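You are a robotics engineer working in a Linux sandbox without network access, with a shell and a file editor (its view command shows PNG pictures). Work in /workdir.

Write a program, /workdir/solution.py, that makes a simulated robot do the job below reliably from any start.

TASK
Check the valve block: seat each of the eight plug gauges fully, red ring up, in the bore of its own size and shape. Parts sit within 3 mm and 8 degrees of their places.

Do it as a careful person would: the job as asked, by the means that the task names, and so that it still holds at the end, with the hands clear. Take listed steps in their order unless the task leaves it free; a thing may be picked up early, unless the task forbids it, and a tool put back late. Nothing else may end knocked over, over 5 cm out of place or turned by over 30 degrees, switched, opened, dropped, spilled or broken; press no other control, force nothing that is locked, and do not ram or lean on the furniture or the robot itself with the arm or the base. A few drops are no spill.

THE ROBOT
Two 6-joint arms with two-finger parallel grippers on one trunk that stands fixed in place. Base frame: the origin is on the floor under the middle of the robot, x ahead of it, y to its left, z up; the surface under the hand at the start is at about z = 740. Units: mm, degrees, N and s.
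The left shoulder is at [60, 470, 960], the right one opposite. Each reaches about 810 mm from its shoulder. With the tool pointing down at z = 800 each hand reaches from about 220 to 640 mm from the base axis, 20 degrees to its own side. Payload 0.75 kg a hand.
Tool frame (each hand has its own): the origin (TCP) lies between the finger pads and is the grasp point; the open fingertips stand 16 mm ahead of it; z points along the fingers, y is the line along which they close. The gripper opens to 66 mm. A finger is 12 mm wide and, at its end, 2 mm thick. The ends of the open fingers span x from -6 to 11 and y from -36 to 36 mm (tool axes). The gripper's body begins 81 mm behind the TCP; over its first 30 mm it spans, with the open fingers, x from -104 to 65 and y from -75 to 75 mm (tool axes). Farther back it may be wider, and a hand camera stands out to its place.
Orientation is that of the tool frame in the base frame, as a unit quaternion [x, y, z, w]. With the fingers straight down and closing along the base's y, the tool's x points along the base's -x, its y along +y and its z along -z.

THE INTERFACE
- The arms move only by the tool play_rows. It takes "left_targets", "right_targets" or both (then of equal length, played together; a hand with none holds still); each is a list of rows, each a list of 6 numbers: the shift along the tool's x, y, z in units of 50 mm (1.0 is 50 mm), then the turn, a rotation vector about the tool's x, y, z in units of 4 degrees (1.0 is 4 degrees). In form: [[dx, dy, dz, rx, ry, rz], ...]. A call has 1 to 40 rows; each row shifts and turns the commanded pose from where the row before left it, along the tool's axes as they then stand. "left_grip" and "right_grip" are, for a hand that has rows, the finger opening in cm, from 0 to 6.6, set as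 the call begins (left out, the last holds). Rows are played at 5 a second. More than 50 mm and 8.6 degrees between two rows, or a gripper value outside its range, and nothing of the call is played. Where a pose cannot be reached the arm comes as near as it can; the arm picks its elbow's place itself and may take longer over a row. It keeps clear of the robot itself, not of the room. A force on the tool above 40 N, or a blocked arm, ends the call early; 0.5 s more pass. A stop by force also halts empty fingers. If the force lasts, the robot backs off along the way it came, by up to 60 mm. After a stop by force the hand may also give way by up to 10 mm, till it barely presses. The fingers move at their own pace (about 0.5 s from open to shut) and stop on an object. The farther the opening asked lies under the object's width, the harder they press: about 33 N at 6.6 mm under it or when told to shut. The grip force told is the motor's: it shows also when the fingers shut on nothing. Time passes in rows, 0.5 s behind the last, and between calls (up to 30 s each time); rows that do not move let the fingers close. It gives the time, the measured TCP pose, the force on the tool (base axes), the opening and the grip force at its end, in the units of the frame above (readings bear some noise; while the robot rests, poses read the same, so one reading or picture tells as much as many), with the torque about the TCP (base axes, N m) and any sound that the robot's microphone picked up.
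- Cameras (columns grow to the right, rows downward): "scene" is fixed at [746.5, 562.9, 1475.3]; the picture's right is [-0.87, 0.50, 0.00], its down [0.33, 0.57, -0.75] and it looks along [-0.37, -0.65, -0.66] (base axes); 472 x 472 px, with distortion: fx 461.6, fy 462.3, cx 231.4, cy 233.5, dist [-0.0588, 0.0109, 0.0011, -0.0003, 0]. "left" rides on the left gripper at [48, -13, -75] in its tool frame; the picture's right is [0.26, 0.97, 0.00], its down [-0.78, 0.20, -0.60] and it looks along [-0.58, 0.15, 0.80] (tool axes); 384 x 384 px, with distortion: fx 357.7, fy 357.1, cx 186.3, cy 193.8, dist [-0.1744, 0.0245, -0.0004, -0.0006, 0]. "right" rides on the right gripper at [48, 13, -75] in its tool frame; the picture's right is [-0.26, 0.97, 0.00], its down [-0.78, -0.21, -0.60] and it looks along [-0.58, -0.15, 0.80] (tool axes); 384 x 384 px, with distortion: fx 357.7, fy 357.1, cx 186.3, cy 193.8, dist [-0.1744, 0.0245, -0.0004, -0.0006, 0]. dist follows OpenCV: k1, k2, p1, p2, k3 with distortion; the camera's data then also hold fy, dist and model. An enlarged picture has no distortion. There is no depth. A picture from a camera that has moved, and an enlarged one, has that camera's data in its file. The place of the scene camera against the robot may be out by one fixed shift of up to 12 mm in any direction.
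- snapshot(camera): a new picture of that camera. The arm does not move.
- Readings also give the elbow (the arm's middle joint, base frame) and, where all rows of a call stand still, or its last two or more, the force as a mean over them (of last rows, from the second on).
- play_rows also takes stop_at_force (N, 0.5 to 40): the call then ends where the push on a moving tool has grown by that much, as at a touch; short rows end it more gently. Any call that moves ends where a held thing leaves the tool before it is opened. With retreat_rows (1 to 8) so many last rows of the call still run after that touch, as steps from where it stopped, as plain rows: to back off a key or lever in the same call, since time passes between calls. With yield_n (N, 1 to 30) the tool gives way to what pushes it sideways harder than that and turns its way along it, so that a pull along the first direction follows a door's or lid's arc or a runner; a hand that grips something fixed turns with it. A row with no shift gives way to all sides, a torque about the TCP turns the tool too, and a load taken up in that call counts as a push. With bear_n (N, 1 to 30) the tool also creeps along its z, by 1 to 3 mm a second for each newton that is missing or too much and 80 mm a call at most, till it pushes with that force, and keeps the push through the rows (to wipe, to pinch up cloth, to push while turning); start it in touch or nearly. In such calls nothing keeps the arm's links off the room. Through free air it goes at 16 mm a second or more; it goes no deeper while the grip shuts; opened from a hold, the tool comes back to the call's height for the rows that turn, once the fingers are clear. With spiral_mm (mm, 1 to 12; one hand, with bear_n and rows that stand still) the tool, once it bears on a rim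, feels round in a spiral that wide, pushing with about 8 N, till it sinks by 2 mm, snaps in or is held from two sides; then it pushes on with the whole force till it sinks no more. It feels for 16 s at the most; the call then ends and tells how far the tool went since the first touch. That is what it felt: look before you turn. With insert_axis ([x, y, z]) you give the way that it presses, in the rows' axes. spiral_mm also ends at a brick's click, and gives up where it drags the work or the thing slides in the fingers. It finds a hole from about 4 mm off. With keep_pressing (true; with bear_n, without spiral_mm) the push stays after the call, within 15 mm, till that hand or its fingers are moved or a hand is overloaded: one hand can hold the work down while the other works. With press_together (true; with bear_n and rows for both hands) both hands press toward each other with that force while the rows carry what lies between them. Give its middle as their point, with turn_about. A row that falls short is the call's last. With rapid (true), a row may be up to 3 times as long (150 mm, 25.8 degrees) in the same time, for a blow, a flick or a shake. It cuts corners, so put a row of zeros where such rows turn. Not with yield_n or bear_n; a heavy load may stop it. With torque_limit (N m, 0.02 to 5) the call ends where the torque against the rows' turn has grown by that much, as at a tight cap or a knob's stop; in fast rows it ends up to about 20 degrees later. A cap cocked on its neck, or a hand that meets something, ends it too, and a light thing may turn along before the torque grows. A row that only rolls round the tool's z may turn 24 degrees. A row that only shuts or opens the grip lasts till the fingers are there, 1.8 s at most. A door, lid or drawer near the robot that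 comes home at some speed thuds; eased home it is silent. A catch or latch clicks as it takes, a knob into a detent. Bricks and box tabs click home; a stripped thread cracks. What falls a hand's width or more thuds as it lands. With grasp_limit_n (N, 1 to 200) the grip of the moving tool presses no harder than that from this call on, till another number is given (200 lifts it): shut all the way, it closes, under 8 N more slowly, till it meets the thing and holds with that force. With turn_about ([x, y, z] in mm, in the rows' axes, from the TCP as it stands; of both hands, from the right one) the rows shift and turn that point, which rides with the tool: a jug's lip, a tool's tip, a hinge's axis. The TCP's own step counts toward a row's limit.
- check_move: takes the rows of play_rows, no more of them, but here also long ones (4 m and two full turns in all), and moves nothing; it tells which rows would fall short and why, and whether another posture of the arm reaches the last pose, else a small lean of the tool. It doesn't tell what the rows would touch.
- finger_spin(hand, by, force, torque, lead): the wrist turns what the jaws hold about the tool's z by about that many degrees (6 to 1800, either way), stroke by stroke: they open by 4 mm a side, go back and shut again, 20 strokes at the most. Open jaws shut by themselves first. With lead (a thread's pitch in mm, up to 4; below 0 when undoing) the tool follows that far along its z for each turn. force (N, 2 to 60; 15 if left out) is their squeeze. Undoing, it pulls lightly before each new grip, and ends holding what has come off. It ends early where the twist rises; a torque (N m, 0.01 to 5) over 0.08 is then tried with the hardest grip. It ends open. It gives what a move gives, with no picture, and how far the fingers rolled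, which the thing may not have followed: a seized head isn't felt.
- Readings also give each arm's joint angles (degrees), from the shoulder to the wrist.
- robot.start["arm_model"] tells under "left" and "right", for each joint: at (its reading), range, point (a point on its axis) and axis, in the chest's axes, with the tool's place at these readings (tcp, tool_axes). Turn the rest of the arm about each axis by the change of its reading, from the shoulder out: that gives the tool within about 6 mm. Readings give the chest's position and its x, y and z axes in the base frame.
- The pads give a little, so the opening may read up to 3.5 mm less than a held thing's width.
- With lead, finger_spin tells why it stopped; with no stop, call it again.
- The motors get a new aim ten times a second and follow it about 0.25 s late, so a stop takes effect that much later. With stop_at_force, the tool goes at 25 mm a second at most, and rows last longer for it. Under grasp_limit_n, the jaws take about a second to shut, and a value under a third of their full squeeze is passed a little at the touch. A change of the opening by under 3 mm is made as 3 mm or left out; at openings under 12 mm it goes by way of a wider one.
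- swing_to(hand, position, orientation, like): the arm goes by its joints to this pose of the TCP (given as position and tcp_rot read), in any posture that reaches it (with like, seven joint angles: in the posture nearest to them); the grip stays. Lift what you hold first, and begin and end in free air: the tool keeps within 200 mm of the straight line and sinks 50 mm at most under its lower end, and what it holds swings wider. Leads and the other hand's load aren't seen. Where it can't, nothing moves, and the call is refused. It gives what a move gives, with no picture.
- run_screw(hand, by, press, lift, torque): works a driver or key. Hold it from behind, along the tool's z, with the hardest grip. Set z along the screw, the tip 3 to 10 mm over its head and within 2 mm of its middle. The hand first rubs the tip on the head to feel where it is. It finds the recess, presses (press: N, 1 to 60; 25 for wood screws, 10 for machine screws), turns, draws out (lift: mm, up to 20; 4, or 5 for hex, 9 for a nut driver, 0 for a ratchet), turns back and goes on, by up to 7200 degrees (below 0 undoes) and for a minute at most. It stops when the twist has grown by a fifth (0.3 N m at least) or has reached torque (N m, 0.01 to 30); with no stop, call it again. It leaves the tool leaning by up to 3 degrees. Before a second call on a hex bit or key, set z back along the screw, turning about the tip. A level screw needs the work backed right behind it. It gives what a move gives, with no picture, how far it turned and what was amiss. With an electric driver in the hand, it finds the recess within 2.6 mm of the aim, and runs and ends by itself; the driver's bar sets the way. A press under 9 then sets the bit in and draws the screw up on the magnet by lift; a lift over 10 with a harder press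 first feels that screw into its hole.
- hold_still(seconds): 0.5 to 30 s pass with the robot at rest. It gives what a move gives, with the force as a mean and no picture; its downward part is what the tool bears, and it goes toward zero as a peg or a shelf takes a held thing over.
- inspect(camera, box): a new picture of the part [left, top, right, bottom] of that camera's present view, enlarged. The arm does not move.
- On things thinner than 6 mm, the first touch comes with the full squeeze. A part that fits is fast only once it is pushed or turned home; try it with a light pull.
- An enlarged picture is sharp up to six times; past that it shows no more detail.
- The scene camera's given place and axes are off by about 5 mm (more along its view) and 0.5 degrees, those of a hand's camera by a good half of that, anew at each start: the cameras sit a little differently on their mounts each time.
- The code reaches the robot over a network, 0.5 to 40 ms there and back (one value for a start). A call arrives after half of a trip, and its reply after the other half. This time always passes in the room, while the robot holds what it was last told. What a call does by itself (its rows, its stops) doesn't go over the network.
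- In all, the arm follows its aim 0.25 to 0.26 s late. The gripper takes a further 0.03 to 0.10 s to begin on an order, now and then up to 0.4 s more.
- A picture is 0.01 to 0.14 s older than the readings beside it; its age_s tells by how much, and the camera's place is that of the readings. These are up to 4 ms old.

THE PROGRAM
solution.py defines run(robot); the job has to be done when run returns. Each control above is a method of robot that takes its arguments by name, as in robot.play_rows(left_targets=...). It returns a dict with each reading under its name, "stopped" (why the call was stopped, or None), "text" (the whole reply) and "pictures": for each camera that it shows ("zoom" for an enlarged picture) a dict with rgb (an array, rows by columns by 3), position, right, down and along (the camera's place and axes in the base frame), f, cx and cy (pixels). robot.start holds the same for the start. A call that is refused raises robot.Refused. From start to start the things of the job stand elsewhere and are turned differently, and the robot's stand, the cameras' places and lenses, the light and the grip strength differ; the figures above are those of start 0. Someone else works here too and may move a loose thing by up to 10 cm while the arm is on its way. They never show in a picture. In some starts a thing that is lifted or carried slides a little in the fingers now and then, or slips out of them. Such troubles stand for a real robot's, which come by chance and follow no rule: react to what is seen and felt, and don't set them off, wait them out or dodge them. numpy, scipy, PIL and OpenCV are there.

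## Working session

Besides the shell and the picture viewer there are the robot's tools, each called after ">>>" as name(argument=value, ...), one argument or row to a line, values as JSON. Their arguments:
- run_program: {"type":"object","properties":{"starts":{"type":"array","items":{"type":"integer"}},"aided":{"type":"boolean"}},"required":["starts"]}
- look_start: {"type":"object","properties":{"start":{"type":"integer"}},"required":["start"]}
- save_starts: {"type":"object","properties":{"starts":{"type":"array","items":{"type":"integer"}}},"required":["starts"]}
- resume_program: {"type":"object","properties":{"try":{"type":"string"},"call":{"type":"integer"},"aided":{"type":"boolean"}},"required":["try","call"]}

Start 0 reads:
t: 0.0
left_position: [341.6, 91.7, 1020.3]
left_tcp_rot: [0.002, 1.0, 0.01, -0.007]
left_force: [-0.6, 0.5, -0.2]
left_wrist_torque: [-0.03, 0.03, -0.02]
left_finger_gap: 66.0
left_gripper_force: 0.1
left_joint angles: [53.3, 24.0, 0.0, 64.0, 0.0, 93.3, 53.0]
left_elbow: [164.9, 328.1, 1209.9]
right_position: [326.3, -134.8, 1028.9]
right_tcp_rot: [-0.003, 1.0, -0.008, -0.006]
right_force: [-0.6, -0.4, -0.6]
right_wrist_torque: [0.01, 0.02, 0.0]
right_finger_gap: 66.0
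right_gripper_force: 0.1
right_joint angles: [51.5, 14.4, 0.0, 76.9, 0.0, 89.9, 51.2]
right_elbow: [142.1, -366.1, 1235.9]
chest position: [0.1, -0.1, 960.0]
chest axes: [[1.0, 0.0, 0.0], [0.0, 1.0, 0.0], [0.0, 0.0, 1.0]]
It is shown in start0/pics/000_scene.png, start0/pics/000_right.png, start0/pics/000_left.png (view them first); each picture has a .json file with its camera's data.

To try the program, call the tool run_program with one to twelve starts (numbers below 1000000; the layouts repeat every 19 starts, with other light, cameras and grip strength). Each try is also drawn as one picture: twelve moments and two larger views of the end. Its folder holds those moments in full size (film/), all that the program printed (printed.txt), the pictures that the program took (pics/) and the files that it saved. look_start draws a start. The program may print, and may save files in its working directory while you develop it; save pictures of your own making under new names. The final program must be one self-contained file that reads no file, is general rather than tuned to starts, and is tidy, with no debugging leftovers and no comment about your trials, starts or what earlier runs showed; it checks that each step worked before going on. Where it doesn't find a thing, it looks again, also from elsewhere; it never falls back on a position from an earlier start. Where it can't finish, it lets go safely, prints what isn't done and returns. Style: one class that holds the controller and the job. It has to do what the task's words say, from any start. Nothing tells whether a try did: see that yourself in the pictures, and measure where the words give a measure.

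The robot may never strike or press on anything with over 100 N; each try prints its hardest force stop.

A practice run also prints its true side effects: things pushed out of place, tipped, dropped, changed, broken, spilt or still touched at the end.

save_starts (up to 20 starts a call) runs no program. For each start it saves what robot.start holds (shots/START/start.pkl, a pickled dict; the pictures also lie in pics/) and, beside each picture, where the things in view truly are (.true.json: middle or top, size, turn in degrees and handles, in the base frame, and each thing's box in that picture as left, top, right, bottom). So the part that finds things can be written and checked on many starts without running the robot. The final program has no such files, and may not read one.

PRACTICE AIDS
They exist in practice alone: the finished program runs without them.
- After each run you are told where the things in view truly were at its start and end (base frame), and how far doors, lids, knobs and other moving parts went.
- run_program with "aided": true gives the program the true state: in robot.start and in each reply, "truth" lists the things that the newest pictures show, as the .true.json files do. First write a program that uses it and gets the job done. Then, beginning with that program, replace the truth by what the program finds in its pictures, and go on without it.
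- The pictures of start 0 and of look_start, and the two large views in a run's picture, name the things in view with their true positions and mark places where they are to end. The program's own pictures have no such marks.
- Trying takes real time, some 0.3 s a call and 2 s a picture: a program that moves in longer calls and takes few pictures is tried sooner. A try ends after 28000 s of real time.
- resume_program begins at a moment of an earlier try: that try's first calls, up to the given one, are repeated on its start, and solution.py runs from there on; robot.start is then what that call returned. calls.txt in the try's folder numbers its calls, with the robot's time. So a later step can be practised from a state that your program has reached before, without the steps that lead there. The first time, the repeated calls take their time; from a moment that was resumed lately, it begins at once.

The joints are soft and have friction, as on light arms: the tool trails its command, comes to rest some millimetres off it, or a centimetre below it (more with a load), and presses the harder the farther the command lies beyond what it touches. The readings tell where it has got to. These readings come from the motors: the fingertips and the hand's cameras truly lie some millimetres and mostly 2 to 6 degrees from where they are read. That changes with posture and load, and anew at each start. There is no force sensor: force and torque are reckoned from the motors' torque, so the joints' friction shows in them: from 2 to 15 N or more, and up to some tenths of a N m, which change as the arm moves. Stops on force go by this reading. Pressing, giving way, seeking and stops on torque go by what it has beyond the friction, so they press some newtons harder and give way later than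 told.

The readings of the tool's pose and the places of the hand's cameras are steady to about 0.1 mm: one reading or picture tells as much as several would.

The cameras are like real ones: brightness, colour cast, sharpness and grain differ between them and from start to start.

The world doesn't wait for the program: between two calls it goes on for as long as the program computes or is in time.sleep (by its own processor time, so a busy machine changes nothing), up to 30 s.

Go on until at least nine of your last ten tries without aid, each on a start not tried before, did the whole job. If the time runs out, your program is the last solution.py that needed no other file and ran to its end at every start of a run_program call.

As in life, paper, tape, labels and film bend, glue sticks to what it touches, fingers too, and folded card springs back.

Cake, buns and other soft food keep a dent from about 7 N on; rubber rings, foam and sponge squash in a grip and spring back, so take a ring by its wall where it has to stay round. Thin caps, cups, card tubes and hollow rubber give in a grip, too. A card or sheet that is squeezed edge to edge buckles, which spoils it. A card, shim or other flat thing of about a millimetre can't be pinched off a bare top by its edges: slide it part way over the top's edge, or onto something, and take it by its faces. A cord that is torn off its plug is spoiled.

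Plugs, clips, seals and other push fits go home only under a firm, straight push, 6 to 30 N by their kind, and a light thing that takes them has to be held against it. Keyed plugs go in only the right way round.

```bash
cd /workdir; ls -laR . | head -50; cat start0/pics/*.json; nproc; python3 -c "import cv2, scipy, numpy; print(cv2.__version__, scipy.__version__, numpy.__version__)"
```

```text
.:
total 16
drwxr-xr-x  4 agent agent 4096 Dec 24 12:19 .
drwxr-xr-x 22 root  root  4096 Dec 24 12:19 ..
drwxr-xr-x  2 agent agent 4096 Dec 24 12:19 pics
drwxr-xr-x  3 agent agent 4096 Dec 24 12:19 start0

./pics:
total 8
drwxr-xr-x 2 agent agent 4096 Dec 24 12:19 .
drwxr-xr-x 4 agent agent 4096 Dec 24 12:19 ..

./start0:
total 12
drwxr-xr-x 3 agent agent 4096 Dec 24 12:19 .
drwxr-xr-x 4 agent agent 4096 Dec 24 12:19 ..
drwxr-xr-x 2 agent agent 4096 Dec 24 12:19 pics

./start0/pics:
total 744
drwxr-xr-x 2 agent agent   4096 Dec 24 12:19 .
drwxr-xr-x 3 agent agent   4096 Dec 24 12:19 ..
-rw-r--r-- 1 agent agent    274 Jan  1  1970 000_left.json
-rw-r--r-- 1 agent agent 205536 Jan  1  1970 000_left.png
-rw-r--r-- 1 agent agent    279 Jan  1  1970 000_right.json
-rw-r--r-- 1 agent agent 186750 Jan  1  1970 000_right.png
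-rw-r--r-- 1 agent agent    271 Jan  1  1970 000_scene.json
-rw-r--r-- 1 agent agent 342838 Jan  1  1970 000_scene.png
{"position": [293.6, 77.8, 1096.0], "right": [-0.2519, 0.9675, 0.021], "down": [0.7847, 0.1915, 0.5894], "along": [0.5663, 0.1651, -0.8075], "f": 357.7, "cx": 186.3, "cy": 193.8, "fy": 357.1, "dist": [-0.1744, 0.0245, -0.0004, -0.0006, 0], "model": "radial", "age_s": 0.129}{"position": [277.6, -121.3, 1104.0], "right": [0.2512, 0.9677, -0.0208], "down": [0.7846, -0.1911, 0.5897], "along": [0.5668, -0.1644, -0.8074], "f": 357.7, "cx": 186.3, "cy": 193.8, "fy": 357.1, "dist": [-0.1744, 0.0245, -0.0004, -0.0006, 0], "model": "radial", "age_s": 0.112}{"position": [746.5, 562.9, 1475.3], "right": [-0.8675, 0.4974, 0.0], "down": [0.329, 0.5738, -0.75], "along": [-0.373, -0.6507, -0.6614], "f": 461.6, "cx": 231.4, "cy": 233.5, "fy": 462.3, "dist": [-0.0588, 0.0109, 0.0011, -0.0003, 0], "model": "radial", "age_s": 0.123}2
4.12.0 1.16.1 2.3.5
```

View /workdir/start0/pics/000_scene.png

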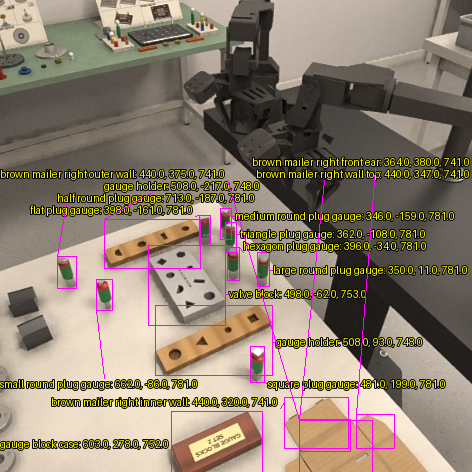

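View /workdir/start0/pics/000_right.png

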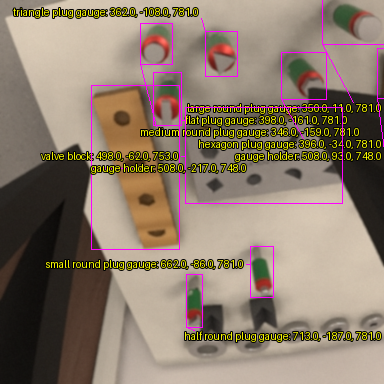

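View /workdir/start0/pics/000_left.png

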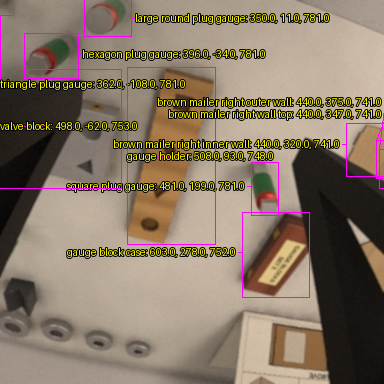

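>>> save_starts(
  starts=[0,1,2,3,4,5,6,7,8,9,10,11,12,13,14,15,16,17,18],
)

```text
shots/0: start.pkl, pics/000_scene.true.json, pics/000_right.true.json, pics/000_left.true.json
shots/1: start.pkl, pics/000_scene.true.json, pics/000_right.true.json, pics/000_left.true.json
shots/2: start.pkl, pics/000_scene.true.json, pics/000_right.true.json, pics/000_left.true.json
shots/3: start.pkl, pics/000_scene.true.json, pics/000_right.true.json, pics/000_left.true.json
shots/4: start.pkl, pics/000_scene.true.json, pics/000_right.true.json, pics/000_left.true.json
shots/5: start.pkl, pics/000_scene.true.json, pics/000_right.true.json, pics/000_left.true.json
shots/6: start.pkl, pics/000_scene.true.json, pics/000_right.true.json, pics/000_left.true.json
shots/7: start.pkl, pics/000_scene.true.json, pics/000_right.true.json, pics/000_left.true.json
shots/8: start.pkl, pics/000_scene.true.json, pics/000_right.true.json, pics/000_left.true.json
shots/9: start.pkl, pics/000_scene.true.json, pics/000_right.true.json, pics/000_left.true.json
shots/10: start.pkl, pics/000_scene.true.json, pics/000_right.true.json, pics/000_left.true.json
shots/11: start.pkl, pics/000_scene.true.json, pics/000_right.true.json, pics/000_left.true.json
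shots/12: start.pkl, pics/000_scene.true.json, pics/000_right.true.json, pics/000_left.true.json
shots/13: start.pkl, pics/000_scene.true.json, pics/000_right.true.json, pics/000_left.true.json
shots/14: start.pkl, pics/000_scene.true.json, pics/000_right.true.json, pics/000_left.true.json
shots/15: start.pkl, pics/000_scene.true.json, pics/000_right.true.json, pics/000_left.true.json
shots/16: start.pkl, pics/000_scene.true.json, pics/000_right.true.json, pics/000_left.true.json
shots/17: start.pkl, pics/000_scene.true.json, pics/000_right.true.json, pics/000_left.true.json
shots/18: start.pkl, pics/000_scene.true.json, pics/000_right.true.json, pics/000_left.true.json
```

```bash
cd /workdir; ls shots/0 shots/0/pics; cat shots/0/pics/000_scene.true.json; python3 -c "
import pickle
s=pickle.load(open('shots/0/start.pkl','rb'))
for k,v in s.items():
    if k=='pictures':
        for c,p in v.items(): print(c,{a:(b if a!='rgb' else b.shape) for a,b in p.items()})
    else: print(k,':',v)
"
```

```text
shots/0:
pics
start.pkl

shots/0/pics:
000_left.json
000_left.png
000_left.true.json
000_right.json
000_right.png
000_right.true.json
000_scene.json
000_scene.png
000_scene.true.json
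{"time_s": 0.0, "things": [{"name": "square plug gauge", "centre": [481.0, 199.0, 781.0], "size": [23.0, 23.0, 82.0], "yaw": 107.0, "tilt": 0, "foot_top_z": [740.0, 822.0], "box": [250, 346, 264, 382]}, {"name": "small round plug gauge", "centre": [662.0, -86.0, 781.0], "size": [23.0, 23.0, 82.0], "yaw": -6.0, "tilt": 0, "foot_top_z": [740.0, 822.0], "box": [96, 279, 112, 310]}, {"name": "triangle plug gauge", "centre": [362.0, -108.0, 781.0], "size": [23.0, 23.0, 82.0], "yaw": -114.0, "tilt": 0, "foot_top_z": [740.0, 822.0], "box": [225, 222, 236, 252]}, {"name": "large round plug gauge", "centre": [350.0, 11.0, 781.0], "size": [23.0, 23.0, 82.0], "yaw": 89.0, "tilt": 0, "foot_top_z": [740.0, 822.0], "box": [257, 252, 269, 286]}, {"name": "medium round plug gauge", "centre": [346.0, -159.0, 781.0], "size": [23.0, 23.0, 82.0], "yaw": 128.0, "tilt": 0, "foot_top_z": [740.0, 822.0], "box": [220, 208, 231, 239]}, {"name": "flat plug gauge", "centre": [398.0, -161.0, 781.0], "size": [23.0, 23.0, 82.0], "yaw": 172.0, "tilt": 0, "foot_top_z": [740.0, 822.0], "box": [199, 215, 210, 245]}, {"name": "hexagon plug gauge", "centre": [396.0, -34.0, 781.0], "size": [23.0, 23.0, 82.0], "yaw": -2.0, "tilt": 0, "foot_top_z": [740.0, 822.0], "box": [227, 247, 239, 280]}, {"name": "half round plug gauge", "centre": [713.0, -187.0, 781.0], "size": [23.0, 23.0, 82.0], "yaw": -45.0, "tilt": 0, "foot_top_z": [740.0, 822.0], "box": [57, 256, 76, 288]}, {"name": "gauge holder", "centre": [508.0, 93.0, 748.0], "size": [50.0, 224.0, 16.0], "yaw": -90.0, "tilt": 0, "foot_top_z": [740.0, 756.0], "box": [155, 305, 272, 375]}, {"name": "valve block", "centre": [498.0, -62.0, 753.0], "size": [184.0, 92.0, 26.0], "yaw": -90.0, "tilt": 0, "foot_top_z": [740.0, 766.0], "box": [148, 245, 225, 325]}, {"name":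 "gauge holder", "centre": [508.0, -217.0, 748.0], "size": [50.0, 224.0, 16.0], "yaw": -90.0, "tilt": 0, "foot_top_z": [740.0, 756.0], "box": [104, 219, 200, 268]}, {"name": "brown mailer right inner wall", "centre": [440.0, 320.0, 741.0], "handles": [[440.0, 304.0, 741.0]], "moves": "turns", "axis": [-1.0, 0.0, 0.0], "pivot": [440.0, 344.0, 741.0], "now": 0.0, "shut_open": [90.0, 0.0], "box": [284, 397, 348, 448]}, {"name": "brown mailer right wall top", "centre": [440.0, 347.0, 741.0], "moves": "turns", "axis": [-1.0, 0.0, 0.0], "pivot": [440.0, 351.0, 741.0], "now": 0.0, "shut_open": [90.0, 0.0], "box": [299, 419, 350, 451]}, {"name": "brown mailer right front ear", "centre": [364.0, 380.0, 741.0], "handles": [[368.0, 363.0, 741.0]], "moves": "turns", "axis": [-1.0, 0.0, 0.0], "pivot": [362.0, 403.0, 741.0], "now": -0.0, "shut_open": [90.0, 0.0], "box": [356, 414, 394, 448]}, {"name": "brown mailer right outer wall", "centre": [440.0, 375.0, 741.0], "moves": "turns", "axis": [-1.0, 0.0, 0.0], "pivot": [440.0, 400.0, 741.0], "now": -0.0, "shut_open": [90.0, 0.0], "box": [299, 420, 372, 481]}, {"name": "gauge block case", "centre": [603.0, 278.0, 752.0], "size": [135.0, 52.0, 24.0], "yaw": -4.0, "tilt": 0, "foot_top_z": [740.0, 764.0], "box": [171, 411, 262, 481]}]}stopped : None
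text : t: 0.0
left_position: [341.6, 91.7, 1020.3]
left_tcp_rot: [0.002, 1.0, 0.01, -0.007]
left_force: [-0.6, 0.5, -0.2]
left_wrist_torque: [-0.03, 0.03, -0.02]
left_finger_gap: 66.0
left_gripper_force: 0.1
left_joint angles: [53.3, 24.0, 0.0, 64.0, 0.0, 93.3, 53.0]
left_elbow: [164.9, 328.1, 1209.9]
right_position: [326.3, -134.8, 1028.9]
right_tcp_rot: [-0.003, 1.0, -0.008, -0.006]
right_force: [-0.6, -0.4, -0.6]
right_wrist_torque: [0.01, 0.02, 0.0]
right_finger_gap: 66.0
right_gripper_force: 0.1
right_joint angles: [51.5, 14.4, 0.0, 76.9, 0.0, 89.9, 51.2]
right_elbow: [142.1, -366.1, 1235.9]
chest position: [0.1, -0.1, 960.0]
chest axes: [[1.0, 0.0, 0.0], [0.0, 1.0, 0.0], [0.0, 0.0, 1.0]]
t : 0.0
left_position : [341.6, 91.7, 1020.3]
left_tcp_rot : [0.002, 1.0, 0.01, -0.007]
left_force : [-0.6, 0.5, -0.2]
left_wrist_torque : [-0.03, 0.03, -0.02]
left_finger_gap : 66.0
left_gripper_force : 0.1
left_joint angles : [53.3, 24.0, 0.0, 64.0, 0.0, 93.3, 53.0]
left_elbow : [164.9, 328.1, 1209.9]
right_position : [326.3, -134.8, 1028.9]
right_tcp_rot : [-0.003, 1.0, -0.008, -0.006]
right_force : [-0.6, -0.4, -0.6]
right_wrist_torque : [0.01, 0.02, 0.0]
right_finger_gap : 66.0
right_gripper_force : 0.1
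right_joint angles : [51.5, 14.4, 0.0, 76.9, 0.0, 89.9, 51.2]
right_elbow : [142.1, -366.1, 1235.9]
chest position : [0.1, -0.1, 960.0]
chest axes : [[1.0, 0.0, 0.0], [0.0, 1.0, 0.0], [0.0, 0.0, 1.0]]
scene {'position': array([ 746.5,  562.9, 1475.3]), 'right': array([-0.8675,  0.4974,  0.    ]), 'down': array([ 0.329 ,  0.5738, -0.75  ]), 'along': array([-0.373 , -0.6507, -0.6614]), 'f': 461.6, 'cx': 231.4, 'cy': 233.5, 'fy': 462.3, 'dist': array([-0.0588,  0.0109,  0.0011, -0.0003,  0.    ]), 'model': 'radial', 'age_s': 0.123, 'rgb': (472, 472, 3)}
right {'position': array([ 277.6, -121.3, 1104. ]), 'right': array([ 0.2512,  0.9677, -0.0208]), 'down': array([ 0.7846, -0.1911,  0.5897]), 'along': array([ 0.5668, -0.1644, -0.8074]), 'f': 357.7, 'cx': 186.3, 'cy': 193.8, 'fy': 357.1, 'dist': array([-0.1744,  0.0245, -0.0004, -0.0006,  0.    ]), 'model': 'radial', 'age_s': 0.112, 'rgb': (384, 384, 3)}
left {'position': array([ 293.6,   77.8, 1096. ]), 'right': array([-0.2519,  0.9675,  0.021 ]), 'down': array([0.7847, 0.1915, 0.5894]), 'along': array([ 0.5663,  0.1651, -0.8075]), 'f': 357.7, 'cx': 186.3, 'cy': 193.8, 'fy': 357.1, 'dist': array([-0.1744,  0.0245, -0.0004, -0.0006,  0.    ]), 'model': 'radial', 'age_s': 0.129, 'rgb': (384, 384, 3)}
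arm_model : {'left': {'at': [53.35, 24.05, 0.0, 63.99, -0.02, 93.33, 53.04], 'range': [[-175.0, 175.0], [-104.0, 70.0], [0.0, 0.0], [2.0, 178.0], [-175.0, 175.0], [-105.0, 126.0], [-175.0, 175.0]], 'point': [[60.0, 470.0, -48.0], [60.0, 470.0, 0.0], [60.0, 470.0, 0.0], [165.4, 328.3, 249.7], [284.8, 167.9, 256.5], [344.4, 87.8, 260.0], [343.0, 89.8, 155.3]], 'axis': [[0.0, 0.0, -1.0], [0.8023, 0.597, 0.0], [0.0, 0.0, 0.0], [0.8023, 0.597, 0.0], [-0.5966, 0.8018, -0.0342], [0.8022, 0.597, 0.0004], [0.0139, -0.0194, 0.9997]], 'slides': [False, False, False, False, False, False, False], 'tcp': [341.7, 91.6, 60.3], 'tool_axes': [[-0.9999, 0.0043, 0.0132], [0.0046, 0.9998, 0.0193], [-0.0131, 0.0194, -0.9997]]}, 'right': {'at': [51.53, 14.44, 0.0, 76.91, 0.02, 89.88, 51.22], 'range': [[-175.0, 175.0], [-104.0, 70.0], [0.0, 0.0], [2.0, 178.0], [-175.0, 175.0], [-105.0, 126.0], [-175.0, 175.0]], 'point': [[60.0, -470.0, -48.0], [60.0, -470.0, 0.0], [60.0, -470.0, 0.0], [142.4, -366.3, 275.7], [266.8, -209.7, 271.0], [329.0, -131.5, 268.6], [327.6, -133.2, 163.9]], 'axis': [[0.0, 0.0, 1.0], [-0.783, 0.6221, 0.0], [0.0, 0.0, 0.0], [-0.783, 0.6221, 0.0], [0.6219, 0.7827, -0.0236], [-0.783, 0.6221, 0.0003], [-0.0136, -0.0166, -0.9998]], 'slides': [False, False, False, False, False, False, False], 'tcp': [326.3, -134.8, 68.9], 'tool_axes': [[-0.9999, -0.0045, 0.0128], [-0.0047, 0.9999, -0.0165], [-0.0128, -0.0166, -0.9998]]}}
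```

```bash
cd /workdir; mkdir -p tmp; cat > tmp/mont.py <<'E'
import pickle, numpy as np, cv2, json
S=[pickle.load(open(f'shots/{i}/start.pkl','rb')) for i in range(19)]
def mont(ims,n):
    while len(ims)%n: ims.append(np.zeros_like(ims[0]))
    return np.vstack([np.hstack(ims[i:i+n]) for i in range(0,len(ims),n)])
cv2.imwrite('tmp/sc_a.png',mont([s['pictures']['scene']['rgb'][...,::-1] for s in S[:9]],3))
cv2.imwrite('tmp/sc_b.png',mont([s['pictures']['scene']['rgb'][...,::-1] for s in S[9:]],4))
for i in range(19):
    d={}
    for c in ['scene','left','right']:
        for t in json.load(open(f'shots/{i}/pics/000_{c}.true.json'))['things']:
            d[(t['name'],tuple(t['centre']))]=t
    print('---',i, S[i]['left_position'],S[i]['right_position'],S[i]['chest position'], S[i]['pictures']['scene']['position'])
    for (n,c),t in sorted(d.items()):
        if 'gauge' in n or 'valve' in n: print('   ',n,c,t.get('size'),t.get('yaw'),t.get('tilt'),t.get('foot_top_z'))
    print('    other:',sorted(set(n for (n,c) in d if not('gauge' in n or 'valve' in n))))
E
python3 tmp/mont.py
```

```text
--- 0 [341.6, 91.7, 1020.3] [326.3, -134.8, 1028.9] [0.1, -0.1, 960.0] [ 746.5  562.9 1475.3]
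    flat plug gauge (398.0, -161.0, 781.0) [23.0, 23.0, 82.0] 172.0 0 [740.0, 822.0]
    gauge block case (603.0, 278.0, 752.0) [135.0, 52.0, 24.0] -4.0 0 [740.0, 764.0]
    gauge holder (508.0, -217.0, 748.0) [50.0, 224.0, 16.0] -90.0 0 [740.0, 756.0]
    gauge holder (508.0, 93.0, 748.0) [50.0, 224.0, 16.0] -90.0 0 [740.0, 756.0]
    half round plug gauge (713.0, -187.0, 781.0) [23.0, 23.0, 82.0] -45.0 0 [740.0, 822.0]
    hexagon plug gauge (396.0, -34.0, 781.0) [23.0, 23.0, 82.0] -2.0 0 [740.0, 822.0]
    large round plug gauge (350.0, 11.0, 781.0) [23.0, 23.0, 82.0] 89.0 0 [740.0, 822.0]
    medium round plug gauge (346.0, -159.0, 781.0) [23.0, 23.0, 82.0] 128.0 0 [740.0, 822.0]
    small round plug gauge (662.0, -86.0, 781.0) [23.0, 23.0, 82.0] -6.0 0 [740.0, 822.0]
    square plug gauge (481.0, 199.0, 781.0) [23.0, 23.0, 82.0] 107.0 0 [740.0, 822.0]
    triangle plug gauge (362.0, -108.0, 781.0) [23.0, 23.0, 82.0] -114.0 0 [740.0, 822.0]
    valve block (498.0, -62.0, 753.0) [184.0, 92.0, 26.0] -90.0 0 [740.0, 766.0]
    other: ['brown mailer right front ear', 'brown mailer right inner wall', 'brown mailer right outer wall', 'brown mailer right wall top']
--- 1 [333.1, 120.1, 1042.5] [375.6, -181.7, 980.4] [-0.1, 0.1, 960.1] [ 595.2  581.2 1398.7]
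    flat plug gauge (632.0, -201.0, 781.0) [23.0, 23.0, 82.0] -19.0 0 [740.0, 822.0]
    gauge block case (553.0, 228.0, 752.0) [135.0, 52.0, 24.0] -4.0 0 [740.0, 764.0]
    gauge holder (458.0, -267.0, 748.0) [50.0, 224.0, 16.0] -90.0 0 [740.0, 756.0]
    gauge holder (458.0, 43.0, 748.0) [50.0, 224.0, 16.0] -90.0 0 [740.0, 756.0]
    half round plug gauge (323.0, -134.0, 781.0) [23.0, 23.0, 82.0] 18.0 0 [740.0, 822.0]
    hexagon plug gauge (588.0, -128.0, 781.0) [23.0, 23.0, 82.0] -162.0 0 [740.0, 822.0]
    large round plug gauge (308.0, -77.0, 781.0) [23.0, 23.0, 82.0] 4.0 0 [740.0, 822.0]
    medium round plug gauge (325.0, -230.0, 781.0) [23.0, 23.0, 82.0] -98.0 0 [740.0, 822.0]
    small round plug gauge (363.0, -57.0, 781.0) [23.0, 23.0, 82.0] -34.0 0 [740.0, 822.0]
    square plug gauge (324.0, 149.0, 781.0) [23.0, 23.0, 82.0] 176.0 0 [740.0, 822.0]
    triangle plug gauge (522.0, 135.0, 781.0) [23.0, 23.0, 82.0] -133.0 0 [740.0, 822.0]
    valve block (448.0, -112.0, 753.0) [184.0, 92.0, 26.0] -90.0 0 [740.0, 766.0]
    other: ['brown mailer right front ear', 'brown mailer right inner wall', 'brown mailer right outer wall', 'brown mailer right wall top']
--- 2 [325.1, 140.2, 1016.9] [367.9, -195.7, 999.4] [-0.1, 0.0, 960.0] [ 782.9  493.6 1415.8]
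    flat plug gauge (292.0, 11.0, 781.0) [23.0, 23.0, 82.0] 73.0 0 [740.0, 822.0]
    gauge block case (553.0, 328.0, 752.0) [135.0, 52.0, 24.0] -4.0 0 [740.0, 764.0]
    gauge holder (458.0, -167.0, 748.0) [50.0, 224.0, 16.0] -90.0 0 [740.0, 756.0]
    gauge holder (458.0, 143.0, 748.0) [50.0, 224.0, 16.0] -90.0 0 [740.0, 756.0]
    half round plug gauge (558.0, 13.0, 781.0) [23.0, 23.0, 82.0] -43.0 0 [740.0, 822.0]
    hexagon plug gauge (598.0, -57.0, 781.0) [23.0, 23.0, 82.0] 22.0 0 [740.0, 822.0]
    large round plug gauge (347.0, -78.0, 781.0) [23.0, 23.0, 82.0] 60.0 0 [740.0, 822.0]
    medium round plug gauge (599.0, -217.0, 781.0) [23.0, 23.0, 82.0] -86.0 0 [740.0, 822.0]
    small round plug gauge (433.0, 222.0, 781.0) [23.0, 23.0, 82.0] -54.0 0 [740.0, 822.0]
    square plug gauge (359.0, 18.0, 781.0) [23.0, 23.0, 82.0] 136.0 0 [740.0, 822.0]
    triangle plug gauge (314.0, 104.0, 781.0) [23.0, 23.0, 82.0] 8.0 0 [740.0, 822.0]
    valve block (448.0, -12.0, 753.0) [184.0, 92.0, 26.0] -90.0 0 [740.0, 766.0]
    other: ['brown mailer right front ear', 'brown mailer right inner wall', 'brown mailer right outer wall', 'brown mailer right wall top']
--- 3 [352.1, -3.5, 951.8] [406.9, -359.4, 1043.3] [-0.1, 0.0, 960.0] [ 701.2  318.4 1506.3]
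    flat plug gauge (502.0, -81.0, 781.0) [23.0, 23.0, 82.0] -65.0 0 [740.0, 822.0]
    gauge block case (503.0, 228.0, 752.0) [135.0, 52.0, 24.0] -4.0 0 [740.0, 764.0]
    gauge holder (408.0, -267.0, 748.0) [50.0, 224.0, 16.0] -90.0 0 [740.0, 756.0]
    gauge holder (408.0, 43.0, 748.0) [50.0, 224.0, 16.0] -90.0 0 [740.0, 756.0]
    half round plug gauge (511.0, -200.0, 781.0) [23.0, 23.0, 82.0] -137.0 0 [740.0, 822.0]
    hexagon plug gauge (491.0, -335.0, 781.0) [23.0, 23.0, 82.0] 52.0 0 [740.0, 822.0]
    large round plug gauge (562.0, -164.0, 781.0) [23.0, 23.0, 82.0] 12.0 0 [740.0, 822.0]
    medium round plug gauge (328.0, -327.0, 781.0) [23.0, 23.0, 82.0] -97.0 0 [740.0, 822.0]
    small round plug gauge (649.0, -124.0, 781.0) [23.0, 23.0, 82.0] -15.0 0 [740.0, 822.0]
    square plug gauge (488.0, 127.0, 781.0) [23.0, 23.0, 82.0] -151.0 0 [740.0, 822.0]
    triangle plug gauge (301.0, -97.0, 781.0) [23.0, 23.0, 82.0] -109.0 0 [740.0, 822.0]
    valve block (398.0, -112.0, 753.0) [184.0, 92.0, 26.0] -90.0 0 [740.0, 766.0]
    other: ['brown mailer right back ear', 'brown mailer right inner wall', 'brown mailer right outer wall', 'brown mailer right wall top']
--- 4 [364.6, 204.6, 991.2] [338.7, -95.1, 1031.2] [-0.1, 0.0, 960.1] [ 719.8 -747.1 1711.8]
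    flat plug gauge (238.0, -29.0, 781.0) [23.0, 23.0, 82.0] -138.0 0 [740.0, 822.0]
    gauge block case (503.0, 378.0, 752.0) [135.0, 52.0, 24.0] -4.0 0 [740.0, 764.0]
    gauge holder (408.0, -117.0, 748.0) [50.0, 224.0, 16.0] -90.0 0 [740.0, 756.0]
    gauge holder (408.0, 193.0, 748.0) [50.0, 224.0, 16.0] -90.0 0 [740.0, 756.0]
    half round plug gauge (597.0, 91.0, 781.0) [23.0, 23.0, 82.0] 102.0 0 [740.0, 822.0]
    hexagon plug gauge (524.0, -50.0, 781.0) [23.0, 23.0, 82.0] -12.0 0 [740.0, 822.0]
    large round plug gauge (292.0, 270.0, 781.0) [23.0, 23.0, 82.0] -113.0 0 [740.0, 822.0]
    medium round plug gauge (339.0, -183.0, 781.0) [23.0, 23.0, 82.0] 39.0 0 [740.0, 822.0]
    small round plug gauge (419.0, 269.0, 781.0) [23.0, 23.0, 82.0] -18.0 0 [740.0, 822.0]
    square plug gauge (357.0, 288.0, 781.0) [23.0, 23.0, 82.0] -26.0 0 [740.0, 822.0]
    triangle plug gauge (523.0, 55.0, 781.0) [23.0, 23.0, 82.0] 15.0 0 [740.0, 822.0]
    valve block (398.0, 38.0, 753.0) [184.0, 92.0, 26.0] -90.0 0 [740.0, 766.0]
    other: ['brown mailer right back ear', 'brown mailer right inner wall', 'brown mailer right outer wall', 'brown mailer right wall top']
--- 5 [282.7, 63.4, 1070.8] [389.0, -352.1, 1024.0] [0.1, -0.1, 959.8] [ 569.8  405.6 1524.8]
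    flat plug gauge (628.0, -270.0, 781.0) [23.0, 23.0, 82.0] -53.0 0 [740.0, 822.0]
    gauge block case (553.0, 178.0, 752.0) [135.0, 52.0, 24.0] -4.0 0 [740.0, 764.0]
    gauge holder (458.0, -317.0, 748.0) [50.0, 224.0, 16.0] -90.0 0 [740.0, 756.0]
    gauge holder (458.0, -7.0, 748.0) [50.0, 224.0, 16.0] -90.0 0 [740.0, 756.0]
    half round plug gauge (557.0, -172.0, 781.0) [23.0, 23.0, 82.0] -146.0 0 [740.0, 822.0]
    hexagon plug gauge (472.0, -377.0, 781.0) [23.0, 23.0, 82.0] -11.0 0 [740.0, 822.0]
    large round plug gauge (657.0, 10.0, 781.0) [23.0, 23.0, 82.0] 13.0 0 [740.0, 822.0]
    medium round plug gauge (280.0, -141.0, 781.0) [23.0, 23.0, 82.0] -168.0 0 [740.0, 822.0]
    small round plug gauge (311.0, -100.0, 781.0) [23.0, 23.0, 82.0] -91.0 0 [740.0, 822.0]
    square plug gauge (570.0, 81.0, 781.0) [23.0, 23.0, 82.0] 32.0 0 [740.0, 822.0]
    triangle plug gauge (319.0, 67.0, 781.0) [23.0, 23.0, 82.0] -86.0 0 [740.0, 822.0]
    valve block (448.0, -162.0, 753.0) [184.0, 92.0, 26.0] -90.0 0 [740.0, 766.0]
    other: ['brown mailer right front ear', 'brown mailer right inner wall', 'brown mailer right outer wall', 'brown mailer right wall top']
--- 6 [272.8, 97.4, 1076.2] [373.8, -185.3, 980.0] [-0.0, -0.0, 960.0] [ 628.8  616.1 1336.9]
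    flat plug gauge (701.0, -222.0, 781.0) [23.0, 23.0, 82.0] 105.0 0 [740.0, 822.0]
    gauge holder (508.0, -217.0, 748.0) [50.0, 224.0, 16.0] -90.0 0 [740.0, 756.0]
    gauge holder (508.0, 93.0, 748.0) [50.0, 224.0, 16.0] -90.0 0 [740.0, 756.0]
    half round plug gauge (643.0, -84.0, 781.0) [23.0, 23.0, 82.0] 115.0 0 [740.0, 822.0]
    hexagon plug gauge (541.0, -280.0, 781.0) [23.0, 23.0, 82.0] 58.0 0 [740.0, 822.0]
    large round plug gauge (365.0, 60.0, 781.0) [23.0, 23.0, 82.0] -157.0 0 [740.0, 822.0]
    medium round plug gauge (393.0, 4.0, 781.0) [23.0, 23.0, 82.0] 92.0 0 [740.0, 822.0]
    small round plug gauge (584.0, 15.0, 781.0) [23.0, 23.0, 82.0] -7.0 0 [740.0, 822.0]
    square plug gauge (345.0, 117.0, 781.0) [23.0, 23.0, 82.0] 77.0 0 [740.0, 822.0]
    triangle plug gauge (388.0, 166.0, 781.0) [23.0, 23.0, 82.0] 116.0 0 [740.0, 822.0]
    valve block (498.0, -62.0, 753.0) [184.0, 92.0, 26.0] -90.0 0 [740.0, 766.0]
    other: ['brown mailer right front ear', 'brown mailer right inner wall', 'brown mailer right wall top']
--- 7 [350.8, 33.5, 952.5] [337.2, -246.6, 1024.5] [-0.0, -0.0, 959.9] [ 689.  -422.1 1574.1]
    flat plug gauge (363.0, -42.0, 781.0) [23.0, 23.0, 82.0] -120.0 0 [740.0, 822.0]
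    gauge block case (603.0, 228.0, 752.0) [135.0, 52.0, 24.0] -4.0 0 [740.0, 764.0]
    gauge holder (508.0, -267.0, 748.0) [50.0, 224.0, 16.0] -90.0 0 [740.0, 756.0]
    gauge holder (508.0, 43.0, 748.0) [50.0, 224.0, 16.0] -90.0 0 [740.0, 756.0]
    half round plug gauge (361.0, -161.0, 781.0) [23.0, 23.0, 82.0] 123.0 0 [740.0, 822.0]
    hexagon plug gauge (352.0, -228.0, 781.0) [23.0, 23.0, 82.0] 92.0 0 [740.0, 822.0]
    large round plug gauge (373.0, 133.0, 781.0) [23.0, 23.0, 82.0] 7.0 0 [740.0, 822.0]
    medium round plug gauge (585.0, -199.0, 781.0) [23.0, 23.0, 82.0] 58.0 0 [740.0, 822.0]
    small round plug gauge (671.0, -17.0, 781.0) [23.0, 23.0, 82.0] -18.0 0 [740.0, 822.0]
    square plug gauge (474.0, 140.0, 781.0) [23.0, 23.0, 82.0] 128.0 0 [740.0, 822.0]
    triangle plug gauge (686.0, -180.0, 781.0) [23.0, 23.0, 82.0] 45.0 0 [740.0, 822.0]
    valve block (498.0, -112.0, 753.0) [184.0, 92.0, 26.0] -90.0 0 [740.0, 766.0]
    other: ['brown mailer right front ear', 'brown mailer right inner wall', 'brown mailer right outer wall', 'brown mailer right wall top']
--- 8 [381.5, 248.3, 996.7] [268.5, -107.3, 1072.9] [0.1, 0.1, 960.0] [ 481.8 -473.5 1527.8]
    flat plug gauge (629.0, 22.0, 781.0) [23.0, 23.0, 82.0] -94.0 0 [740.0, 822.0]
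    gauge block case (503.0, 378.0, 752.0) [135.0, 52.0, 24.0] -4.0 0 [740.0, 764.0]
    gauge holder (408.0, -117.0, 748.0) [50.0, 224.0, 16.0] -90.0 0 [740.0, 756.0]
    gauge holder (408.0, 193.0, 748.0) [50.0, 224.0, 16.0] -90.0 0 [740.0, 756.0]
    half round plug gauge (557.0, -149.0, 781.0) [23.0, 23.0, 82.0] 40.0 0 [740.0, 822.0]
    hexagon plug gauge (306.0, -38.0, 781.0) [23.0, 23.0, 82.0] 158.0 0 [740.0, 822.0]
    large round plug gauge (317.0, 134.0, 781.0) [23.0, 23.0, 82.0] -165.0 0 [740.0, 822.0]
    medium round plug gauge (303.0, -163.0, 781.0) [23.0, 23.0, 82.0] 61.0 0 [740.0, 822.0]
    small round plug gauge (629.0, 159.0, 781.0) [23.0, 23.0, 82.0] -69.0 0 [740.0, 822.0]
    square plug gauge (253.0, 36.0, 781.0) [23.0, 23.0, 82.0] 41.0 0 [740.0, 822.0]
    triangle plug gauge (425.0, 291.0, 781.0) [23.0, 23.0, 82.0] -68.0 0 [740.0, 822.0]
    valve block (398.0, 38.0, 753.0) [184.0, 92.0, 26.0] -90.0 0 [740.0, 766.0]
    other: ['brown mailer right back ear', 'brown mailer right inner wall', 'brown mailer right outer wall', 'brown mailer right wall top']
--- 9 [276.5, 86.0, 1061.1] [310.2, -170.6, 1062.0] [-0.1, 0.1, 960.2] [ 612.  -508.7 1531.7]
    flat plug gauge (318.0, -332.0, 781.0) [23.0, 23.0, 82.0] 0.0 0 [740.0, 822.0]
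    gauge block case (553.0, 228.0, 752.0) [135.0, 52.0, 24.0] -4.0 0 [740.0, 764.0]
    gauge holder (458.0, -267.0, 748.0) [50.0, 224.0, 16.0] -90.0 0 [740.0, 756.0]
    gauge holder (458.0, 43.0, 748.0) [50.0, 224.0, 16.0] -90.0 0 [740.0, 756.0]
    half round plug gauge (325.0, -70.0, 781.0) [23.0, 23.0, 82.0] 115.0 0 [740.0, 822.0]
    hexagon plug gauge (652.0, -128.0, 781.0) [23.0, 23.0, 82.0] -112.0 0 [740.0, 822.0]
    large round plug gauge (374.0, 125.0, 781.0) [23.0, 23.0, 82.0] -53.0 0 [740.0, 822.0]
    medium round plug gauge (297.0, -199.0, 781.0) [23.0, 23.0, 82.0] -117.0 0 [740.0, 822.0]
    small round plug gauge (332.0, -22.0, 781.0) [23.0, 23.0, 82.0] -43.0 0 [740.0, 822.0]
    square plug gauge (541.0, -179.0, 781.0) [23.0, 23.0, 82.0] 133.0 0 [740.0, 822.0]
    triangle plug gauge (523.0, 130.0, 781.0) [23.0, 23.0, 82.0] 95.0 0 [740.0, 822.0]
    valve block (448.0, -112.0, 753.0) [184.0, 92.0, 26.0] -90.0 0 [740.0, 766.0]
    other: ['brown mailer right front ear', 'brown mailer right inner wall', 'brown mailer right outer wall', 'brown mailer right wall top']
--- 10 [282.7, 60.2, 1075.5] [412.3, -405.5, 1014.9] [0.1, 0.1, 959.9] [ 716.9  302.5 1510.1]
    flat plug gauge (531.0, -75.0, 781.0) [23.0, 23.0, 82.0] 76.0 0 [740.0, 822.0]
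    gauge holder (458.0, -267.0, 748.0) [50.0, 224.0, 16.0] -90.0 0 [740.0, 756.0]
    gauge holder (458.0, 43.0, 748.0) [50.0, 224.0, 16.0] -90.0 0 [740.0, 756.0]
    half round plug gauge (633.0, -289.0, 781.0) [23.0, 23.0, 82.0] -164.0 0 [740.0, 822.0]
    hexagon plug gauge (346.0, -146.0, 781.0) [23.0, 23.0, 82.0] 76.0 0 [740.0, 822.0]
    large round plug gauge (308.0, -5.0, 781.0) [23.0, 23.0, 82.0] -23.0 0 [740.0, 822.0]
    medium round plug gauge (395.0, -315.0, 781.0) [23.0, 23.0, 82.0] 163.0 0 [740.0, 822.0]
    small round plug gauge (298.0, -111.0, 781.0) [23.0, 23.0, 82.0] 150.0 0 [740.0, 822.0]
    square plug gauge (464.0, 103.0, 781.0) [23.0, 23.0, 82.0] 14.0 0 [740.0, 822.0]
    triangle plug gauge (564.0, -160.0, 781.0) [23.0, 23.0, 82.0] -151.0 0 [740.0, 822.0]
    valve block (448.0, -112.0, 753.0) [184.0, 92.0, 26.0] -90.0 0 [740.0, 766.0]
    other: ['brown mailer right front ear', 'brown mailer right inner wall', 'brown mailer right outer wall', 'brown mailer right wall top']
--- 11 [288.8, -5.4, 1031.8] [312.1, -322.3, 1059.7] [0.1, -0.0, 960.1] [-191.1 -432.6 1444.8]
    flat plug gauge (570.0, -189.0, 781.0) [23.0, 23.0, 82.0] 34.0 0 [740.0, 822.0]
    gauge block case (553.0, 178.0, 752.0) [135.0, 52.0, 24.0] -4.0 0 [740.0, 764.0]
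    gauge holder (458.0, -317.0, 748.0) [50.0, 224.0, 16.0] -90.0 0 [740.0, 756.0]
    gauge holder (458.0, -7.0, 748.0) [50.0, 224.0, 16.0] -90.0 0 [740.0, 756.0]
    half round plug gauge (356.0, -173.0, 781.0) [23.0, 23.0, 82.0] -177.0 0 [740.0, 822.0]
    hexagon plug gauge (678.0, -284.0, 781.0) [23.0, 23.0, 82.0] 152.0 0 [740.0, 822.0]
    large round plug gauge (433.0, 114.0, 781.0) [23.0, 23.0, 82.0] 108.0 0 [740.0, 822.0]
    medium round plug gauge (295.0, -311.0, 781.0) [23.0, 23.0, 82.0] 18.0 0 [740.0, 822.0]
    small round plug gauge (293.0, -108.0, 781.0) [23.0, 23.0, 82.0] 131.0 0 [740.0, 822.0]
    square plug gauge (353.0, -228.0, 781.0) [23.0, 23.0, 82.0] -133.0 0 [740.0, 822.0]
    triangle plug gauge (315.0, 62.0, 781.0) [23.0, 23.0, 82.0] -66.0 0 [740.0, 822.0]
    valve block (448.0, -162.0, 753.0) [184.0, 92.0, 26.0] -90.0 0 [740.0, 766.0]
    other: ['brown mailer right front ear', 'brown mailer right inner wall', 'brown mailer right outer wall', 'brown mailer right wall top']
--- 12 [391.5, 250.5, 1041.6] [346.3, -64.0, 1016.5] [-0.1, -0.0, 959.9] [ 743.2  469.7 1521.5]
    flat plug gauge (610.0, 39.0, 781.0) [23.0, 23.0, 82.0] -81.0 0 [740.0, 822.0]
    gauge block case (553.0, 378.0, 752.0) [135.0, 52.0, 24.0] -4.0 0 [740.0, 764.0]
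    gauge holder (458.0, -117.0, 748.0) [50.0, 224.0, 16.0] -90.0 0 [740.0, 756.0]
    gauge holder (458.0, 193.0, 748.0) [50.0, 224.0, 16.0] -90.0 0 [740.0, 756.0]
    half round plug gauge (303.0, 147.0, 781.0) [23.0, 23.0, 82.0] -123.0 0 [740.0, 822.0]
    hexagon plug gauge (325.0, -47.0, 781.0) [23.0, 23.0, 82.0] 47.0 0 [740.0, 822.0]
    large round plug gauge (591.0, 298.0, 781.0) [23.0, 23.0, 82.0] 173.0 0 [740.0, 822.0]
    medium round plug gauge (616.0, 95.0, 781.0) [23.0, 23.0, 82.0] -29.0 0 [740.0, 822.0]
    small round plug gauge (550.0, -14.0, 781.0) [23.0, 23.0, 82.0] 92.0 0 [740.0, 822.0]
    square plug gauge (371.0, 258.0, 781.0) [23.0, 23.0, 82.0] 59.0 0 [740.0, 822.0]
    triangle plug gauge (340.0, 6.0, 781.0) [23.0, 23.0, 82.0] 82.0 0 [740.0, 822.0]
    valve block (448.0, 38.0, 753.0) [184.0, 92.0, 26.0] -90.0 0 [740.0, 766.0]
    other: ['brown mailer right back ear', 'brown mailer right inner wall', 'brown mailer right outer wall', 'brown mailer right wall top']
--- 13 [334.3, 114.0, 993.1] [376.9, -178.2, 991.2] [-0.0, -0.1, 959.9] [ 687.6  468.  1533.8]
    flat plug gauge (614.0, -103.0, 781.0) [23.0, 23.0, 82.0] 136.0 0 [740.0, 822.0]
    gauge block case (553.0, 328.0, 752.0) [135.0, 52.0, 24.0] -4.0 0 [740.0, 764.0]
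    gauge holder (458.0, -167.0, 748.0) [50.0, 224.0, 16.0] -90.0 0 [740.0, 756.0]
    gauge holder (458.0, 143.0, 748.0) [50.0, 224.0, 16.0] -90.0 0 [740.0, 756.0]
    half round plug gauge (298.0, -210.0, 781.0) [23.0, 23.0, 82.0] -100.0 0 [740.0, 822.0]
    hexagon plug gauge (398.0, -236.0, 781.0) [23.0, 23.0, 82.0] -103.0 0 [740.0, 822.0]
    large round plug gauge (621.0, -152.0, 781.0) [23.0, 23.0, 82.0] -97.0 0 [740.0, 822.0]
    medium round plug gauge (614.0, -214.0, 781.0) [23.0, 23.0, 82.0] -46.0 0 [740.0, 822.0]
    small round plug gauge (359.0, -81.0, 781.0) [23.0, 23.0, 82.0] 8.0 0 [740.0, 822.0]
    square plug gauge (559.0, 232.0, 781.0) [23.0, 23.0, 82.0] 133.0 0 [740.0, 822.0]
    triangle plug gauge (341.0, -24.0, 781.0) [23.0, 23.0, 82.0] 95.0 0 [740.0, 822.0]
    valve block (448.0, -12.0, 753.0) [184.0, 92.0, 26.0] -90.0 0 [740.0, 766.0]
    other: ['brown mailer right front ear', 'brown mailer right inner wall', 'brown mailer right outer wall', 'brown mailer right wall top']
--- 14 [339.1, 98.5, 1041.8] [261.9, -123.4, 1074.1] [0.0, -0.0, 960.0] [ 558.6 -883.4 1671. ]
    flat plug gauge (618.0, -65.0, 781.0) [23.0, 23.0, 82.0] -161.0 0 [740.0, 822.0]
    gauge block case (503.0, 328.0, 752.0) [135.0, 52.0, 24.0] -4.0 0 [740.0, 764.0]
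    gauge holder (408.0, -167.0, 748.0) [50.0, 224.0, 16.0] -90.0 0 [740.0, 756.0]
    gauge holder (408.0, 143.0, 748.0) [50.0, 224.0, 16.0] -90.0 0 [740.0, 756.0]
    half round plug gauge (561.0, 47.0, 781.0) [23.0, 23.0, 82.0] 60.0 0 [740.0, 822.0]
    hexagon plug gauge (269.0, -226.0, 781.0) [23.0, 23.0, 82.0] -147.0 0 [740.0, 822.0]
    large round plug gauge (489.0, -13.0, 781.0) [23.0, 23.0, 82.0] -174.0 0 [740.0, 822.0]
    medium round plug gauge (281.0, 16.0, 781.0) [23.0, 23.0, 82.0] 41.0 0 [740.0, 822.0]
    small round plug gauge (348.0, 234.0, 781.0) [23.0, 23.0, 82.0] -174.0 0 [740.0, 822.0]
    square plug gauge (281.0, -90.0, 781.0) [23.0, 23.0, 82.0] 97.0 0 [740.0, 822.0]
    triangle plug gauge (610.0, 130.0, 781.0) [23.0, 23.0, 82.0] 39.0 0 [740.0, 822.0]
    valve block (398.0, -12.0, 753.0) [184.0, 92.0, 26.0] -90.0 0 [740.0, 766.0]
    other: ['brown mailer right inner wall', 'brown mailer right outer wall', 'brown mailer right wall top']
--- 15 [368.0, 288.0, 980.3] [337.9, -99.0, 1015.2] [0.0, 0.1, 960.0] [ 730.8 -319.4 1469.4]
    flat plug gauge (291.0, -67.0, 781.0) [23.0, 23.0, 82.0] -121.0 0 [740.0, 822.0]
    gauge block case (553.0, 428.0, 752.0) [135.0, 52.0, 24.0] -4.0 0 [740.0, 764.0]
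    gauge holder (458.0, -67.0, 748.0) [50.0, 224.0, 16.0] -90.0 0 [740.0, 756.0]
    gauge holder (458.0, 243.0, 748.0) [50.0, 224.0, 16.0] -90.0 0 [740.0, 756.0]
    half round plug gauge (500.0, -122.0, 781.0) [23.0, 23.0, 82.0] -66.0 0 [740.0, 822.0]
    hexagon plug gauge (640.0, 120.0, 781.0) [23.0, 23.0, 82.0] 100.0 0 [740.0, 822.0]
    large round plug gauge (350.0, 141.0, 781.0) [23.0, 23.0, 82.0] -178.0 0 [740.0, 822.0]
    medium round plug gauge (347.0, 58.0, 781.0) [23.0, 23.0, 82.0] -31.0 0 [740.0, 822.0]
    small round plug gauge (625.0, 190.0, 781.0) [23.0, 23.0, 82.0] 82.0 0 [740.0, 822.0]
    square plug gauge (545.0, 162.0, 781.0) [23.0, 23.0, 82.0] -93.0 0 [740.0, 822.0]
    triangle plug gauge (325.0, 2.0, 781.0) [23.0, 23.0, 82.0] -72.0 0 [740.0, 822.0]
    valve block (448.0, 88.0, 753.0) [184.0, 92.0, 26.0] -90.0 0 [740.0, 766.0]
    other: ['brown mailer right front ear', 'brown mailer right inner wall', 'brown mailer right outer wall', 'brown mailer right wall top']
--- 16 [419.5, 334.7, 1060.2] [348.5, -43.9, 953.3] [0.1, 0.2, 960.3] [ 707.1 -485.  1362.7]
    flat plug gauge (330.0, 53.0, 781.0) [23.0, 23.0, 82.0] -134.0 0 [740.0, 822.0]
    gauge block case (553.0, 428.0, 752.0) [135.0, 52.0, 24.0] -4.0 0 [740.0, 764.0]
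    gauge holder (458.0, -67.0, 748.0) [50.0, 224.0, 16.0] -90.0 0 [740.0, 756.0]
    gauge holder (458.0, 243.0, 748.0) [50.0, 224.0, 16.0] -90.0 0 [740.0, 756.0]
    half round plug gauge (626.0, 31.0, 781.0) [23.0, 23.0, 82.0] 62.0 0 [740.0, 822.0]
    hexagon plug gauge (644.0, 179.0, 781.0) [23.0, 23.0, 82.0] -79.0 0 [740.0, 822.0]
    large round plug gauge (530.0, 147.0, 781.0) [23.0, 23.0, 82.0] 25.0 0 [740.0, 822.0]
    medium round plug gauge (367.0, -124.0, 781.0) [23.0, 23.0, 82.0] 117.0 0 [740.0, 822.0]
    small round plug gauge (533.0, 346.0, 781.0) [23.0, 23.0, 82.0] -65.0 0 [740.0, 822.0]
    square plug gauge (286.0, 273.0, 781.0) [23.0, 23.0, 82.0] -125.0 0 [740.0, 822.0]
    triangle plug gauge (598.0, 91.0, 781.0) [23.0, 23.0, 82.0] -58.0 0 [740.0, 822.0]
    valve block (448.0, 88.0, 753.0) [184.0, 92.0, 26.0] -90.0 0 [740.0, 766.0]
    other: ['brown mailer right back ear', 'brown mailer right inner wall', 'brown mailer right outer wall', 'brown mailer right wall top']
--- 17 [352.1, 19.2, 973.0] [393.5, -313.8, 979.3] [0.1, 0.0, 959.9] [ 668.8  432.9 1346.1]
    flat plug gauge (610.0, -184.0, 781.0) [23.0, 23.0, 82.0] 146.0 0 [740.0, 822.0]
    gauge block case (603.0, 228.0, 752.0) [135.0, 52.0, 24.0] -4.0 0 [740.0, 764.0]
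    gauge holder (508.0, -267.0, 748.0) [50.0, 224.0, 16.0] -90.0 0 [740.0, 756.0]
    gauge holder (508.0, 43.0, 748.0) [50.0, 224.0, 16.0] -90.0 0 [740.0, 756.0]
    half round plug gauge (611.0, -123.0, 781.0) [23.0, 23.0, 82.0] -178.0 0 [740.0, 822.0]
    hexagon plug gauge (415.0, -44.0, 781.0) [23.0, 23.0, 82.0] -14.0 0 [740.0, 822.0]
    large round plug gauge (368.0, -81.0, 781.0) [23.0, 23.0, 82.0] 76.0 0 [740.0, 822.0]
    medium round plug gauge (368.0, -133.0, 781.0) [23.0, 23.0, 82.0] -89.0 0 [740.0, 822.0]
    small round plug gauge (694.0, -130.0, 781.0) [23.0, 23.0, 82.0] -159.0 0 [740.0, 822.0]
    square plug gauge (389.0, -207.0, 781.0) [23.0, 23.0, 82.0] -71.0 0 [740.0, 822.0]
    triangle plug gauge (666.0, -181.0, 781.0) [23.0, 23.0, 82.0] 152.0 0 [740.0, 822.0]
    valve block (498.0, -112.0, 753.0) [184.0, 92.0, 26.0] -90.0 0 [740.0, 766.0]
    other: ['brown mailer right back ear', 'brown mailer right inner wall', 'brown mailer right wall top']
--- 18 [338.0, 103.6, 1034.1] [398.3, -238.5, 1030.9] [-0.1, -0.1, 960.2] [ 707.8  582.2 1327.4]
    flat plug gauge (626.0, -165.0, 781.0) [23.0, 23.0, 82.0] 158.0 0 [740.0, 822.0]
    gauge block case (503.0, 278.0, 752.0) [135.0, 52.0, 24.0] -4.0 0 [740.0, 764.0]
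    gauge holder (408.0, -217.0, 748.0) [50.0, 224.0, 16.0] -90.0 0 [740.0, 756.0]
    gauge holder (408.0, 93.0, 748.0) [50.0, 224.0, 16.0] -90.0 0 [740.0, 756.0]
    half round plug gauge (484.0, -59.0, 781.0) [23.0, 23.0, 82.0] 50.0 0 [740.0, 822.0]
    hexagon plug gauge (508.0, -123.0, 781.0) [23.0, 23.0, 82.0] -64.0 0 [740.0, 822.0]
    large round plug gauge (574.0, 58.0, 781.0) [23.0, 23.0, 82.0] -172.0 0 [740.0, 822.0]
    medium round plug gauge (265.0, -138.0, 781.0) [23.0, 23.0, 82.0] -14.0 0 [740.0, 822.0]
    small round plug gauge (640.0, 25.0, 781.0) [23.0, 23.0, 82.0] 45.0 0 [740.0, 822.0]
    square plug gauge (472.0, 194.0, 781.0) [23.0, 23.0, 82.0] -57.0 0 [740.0, 822.0]
    triangle plug gauge (509.0, 1.0, 781.0) [23.0, 23.0, 82.0] 177.0 0 [740.0, 822.0]
    valve block (398.0, -62.0, 753.0) [184.0, 92.0, 26.0] -90.0 0 [740.0, 766.0]
    other: ['brown mailer right front ear', 'brown mailer right inner wall', 'brown mailer right outer wall', 'brown mailer right wall top']
```

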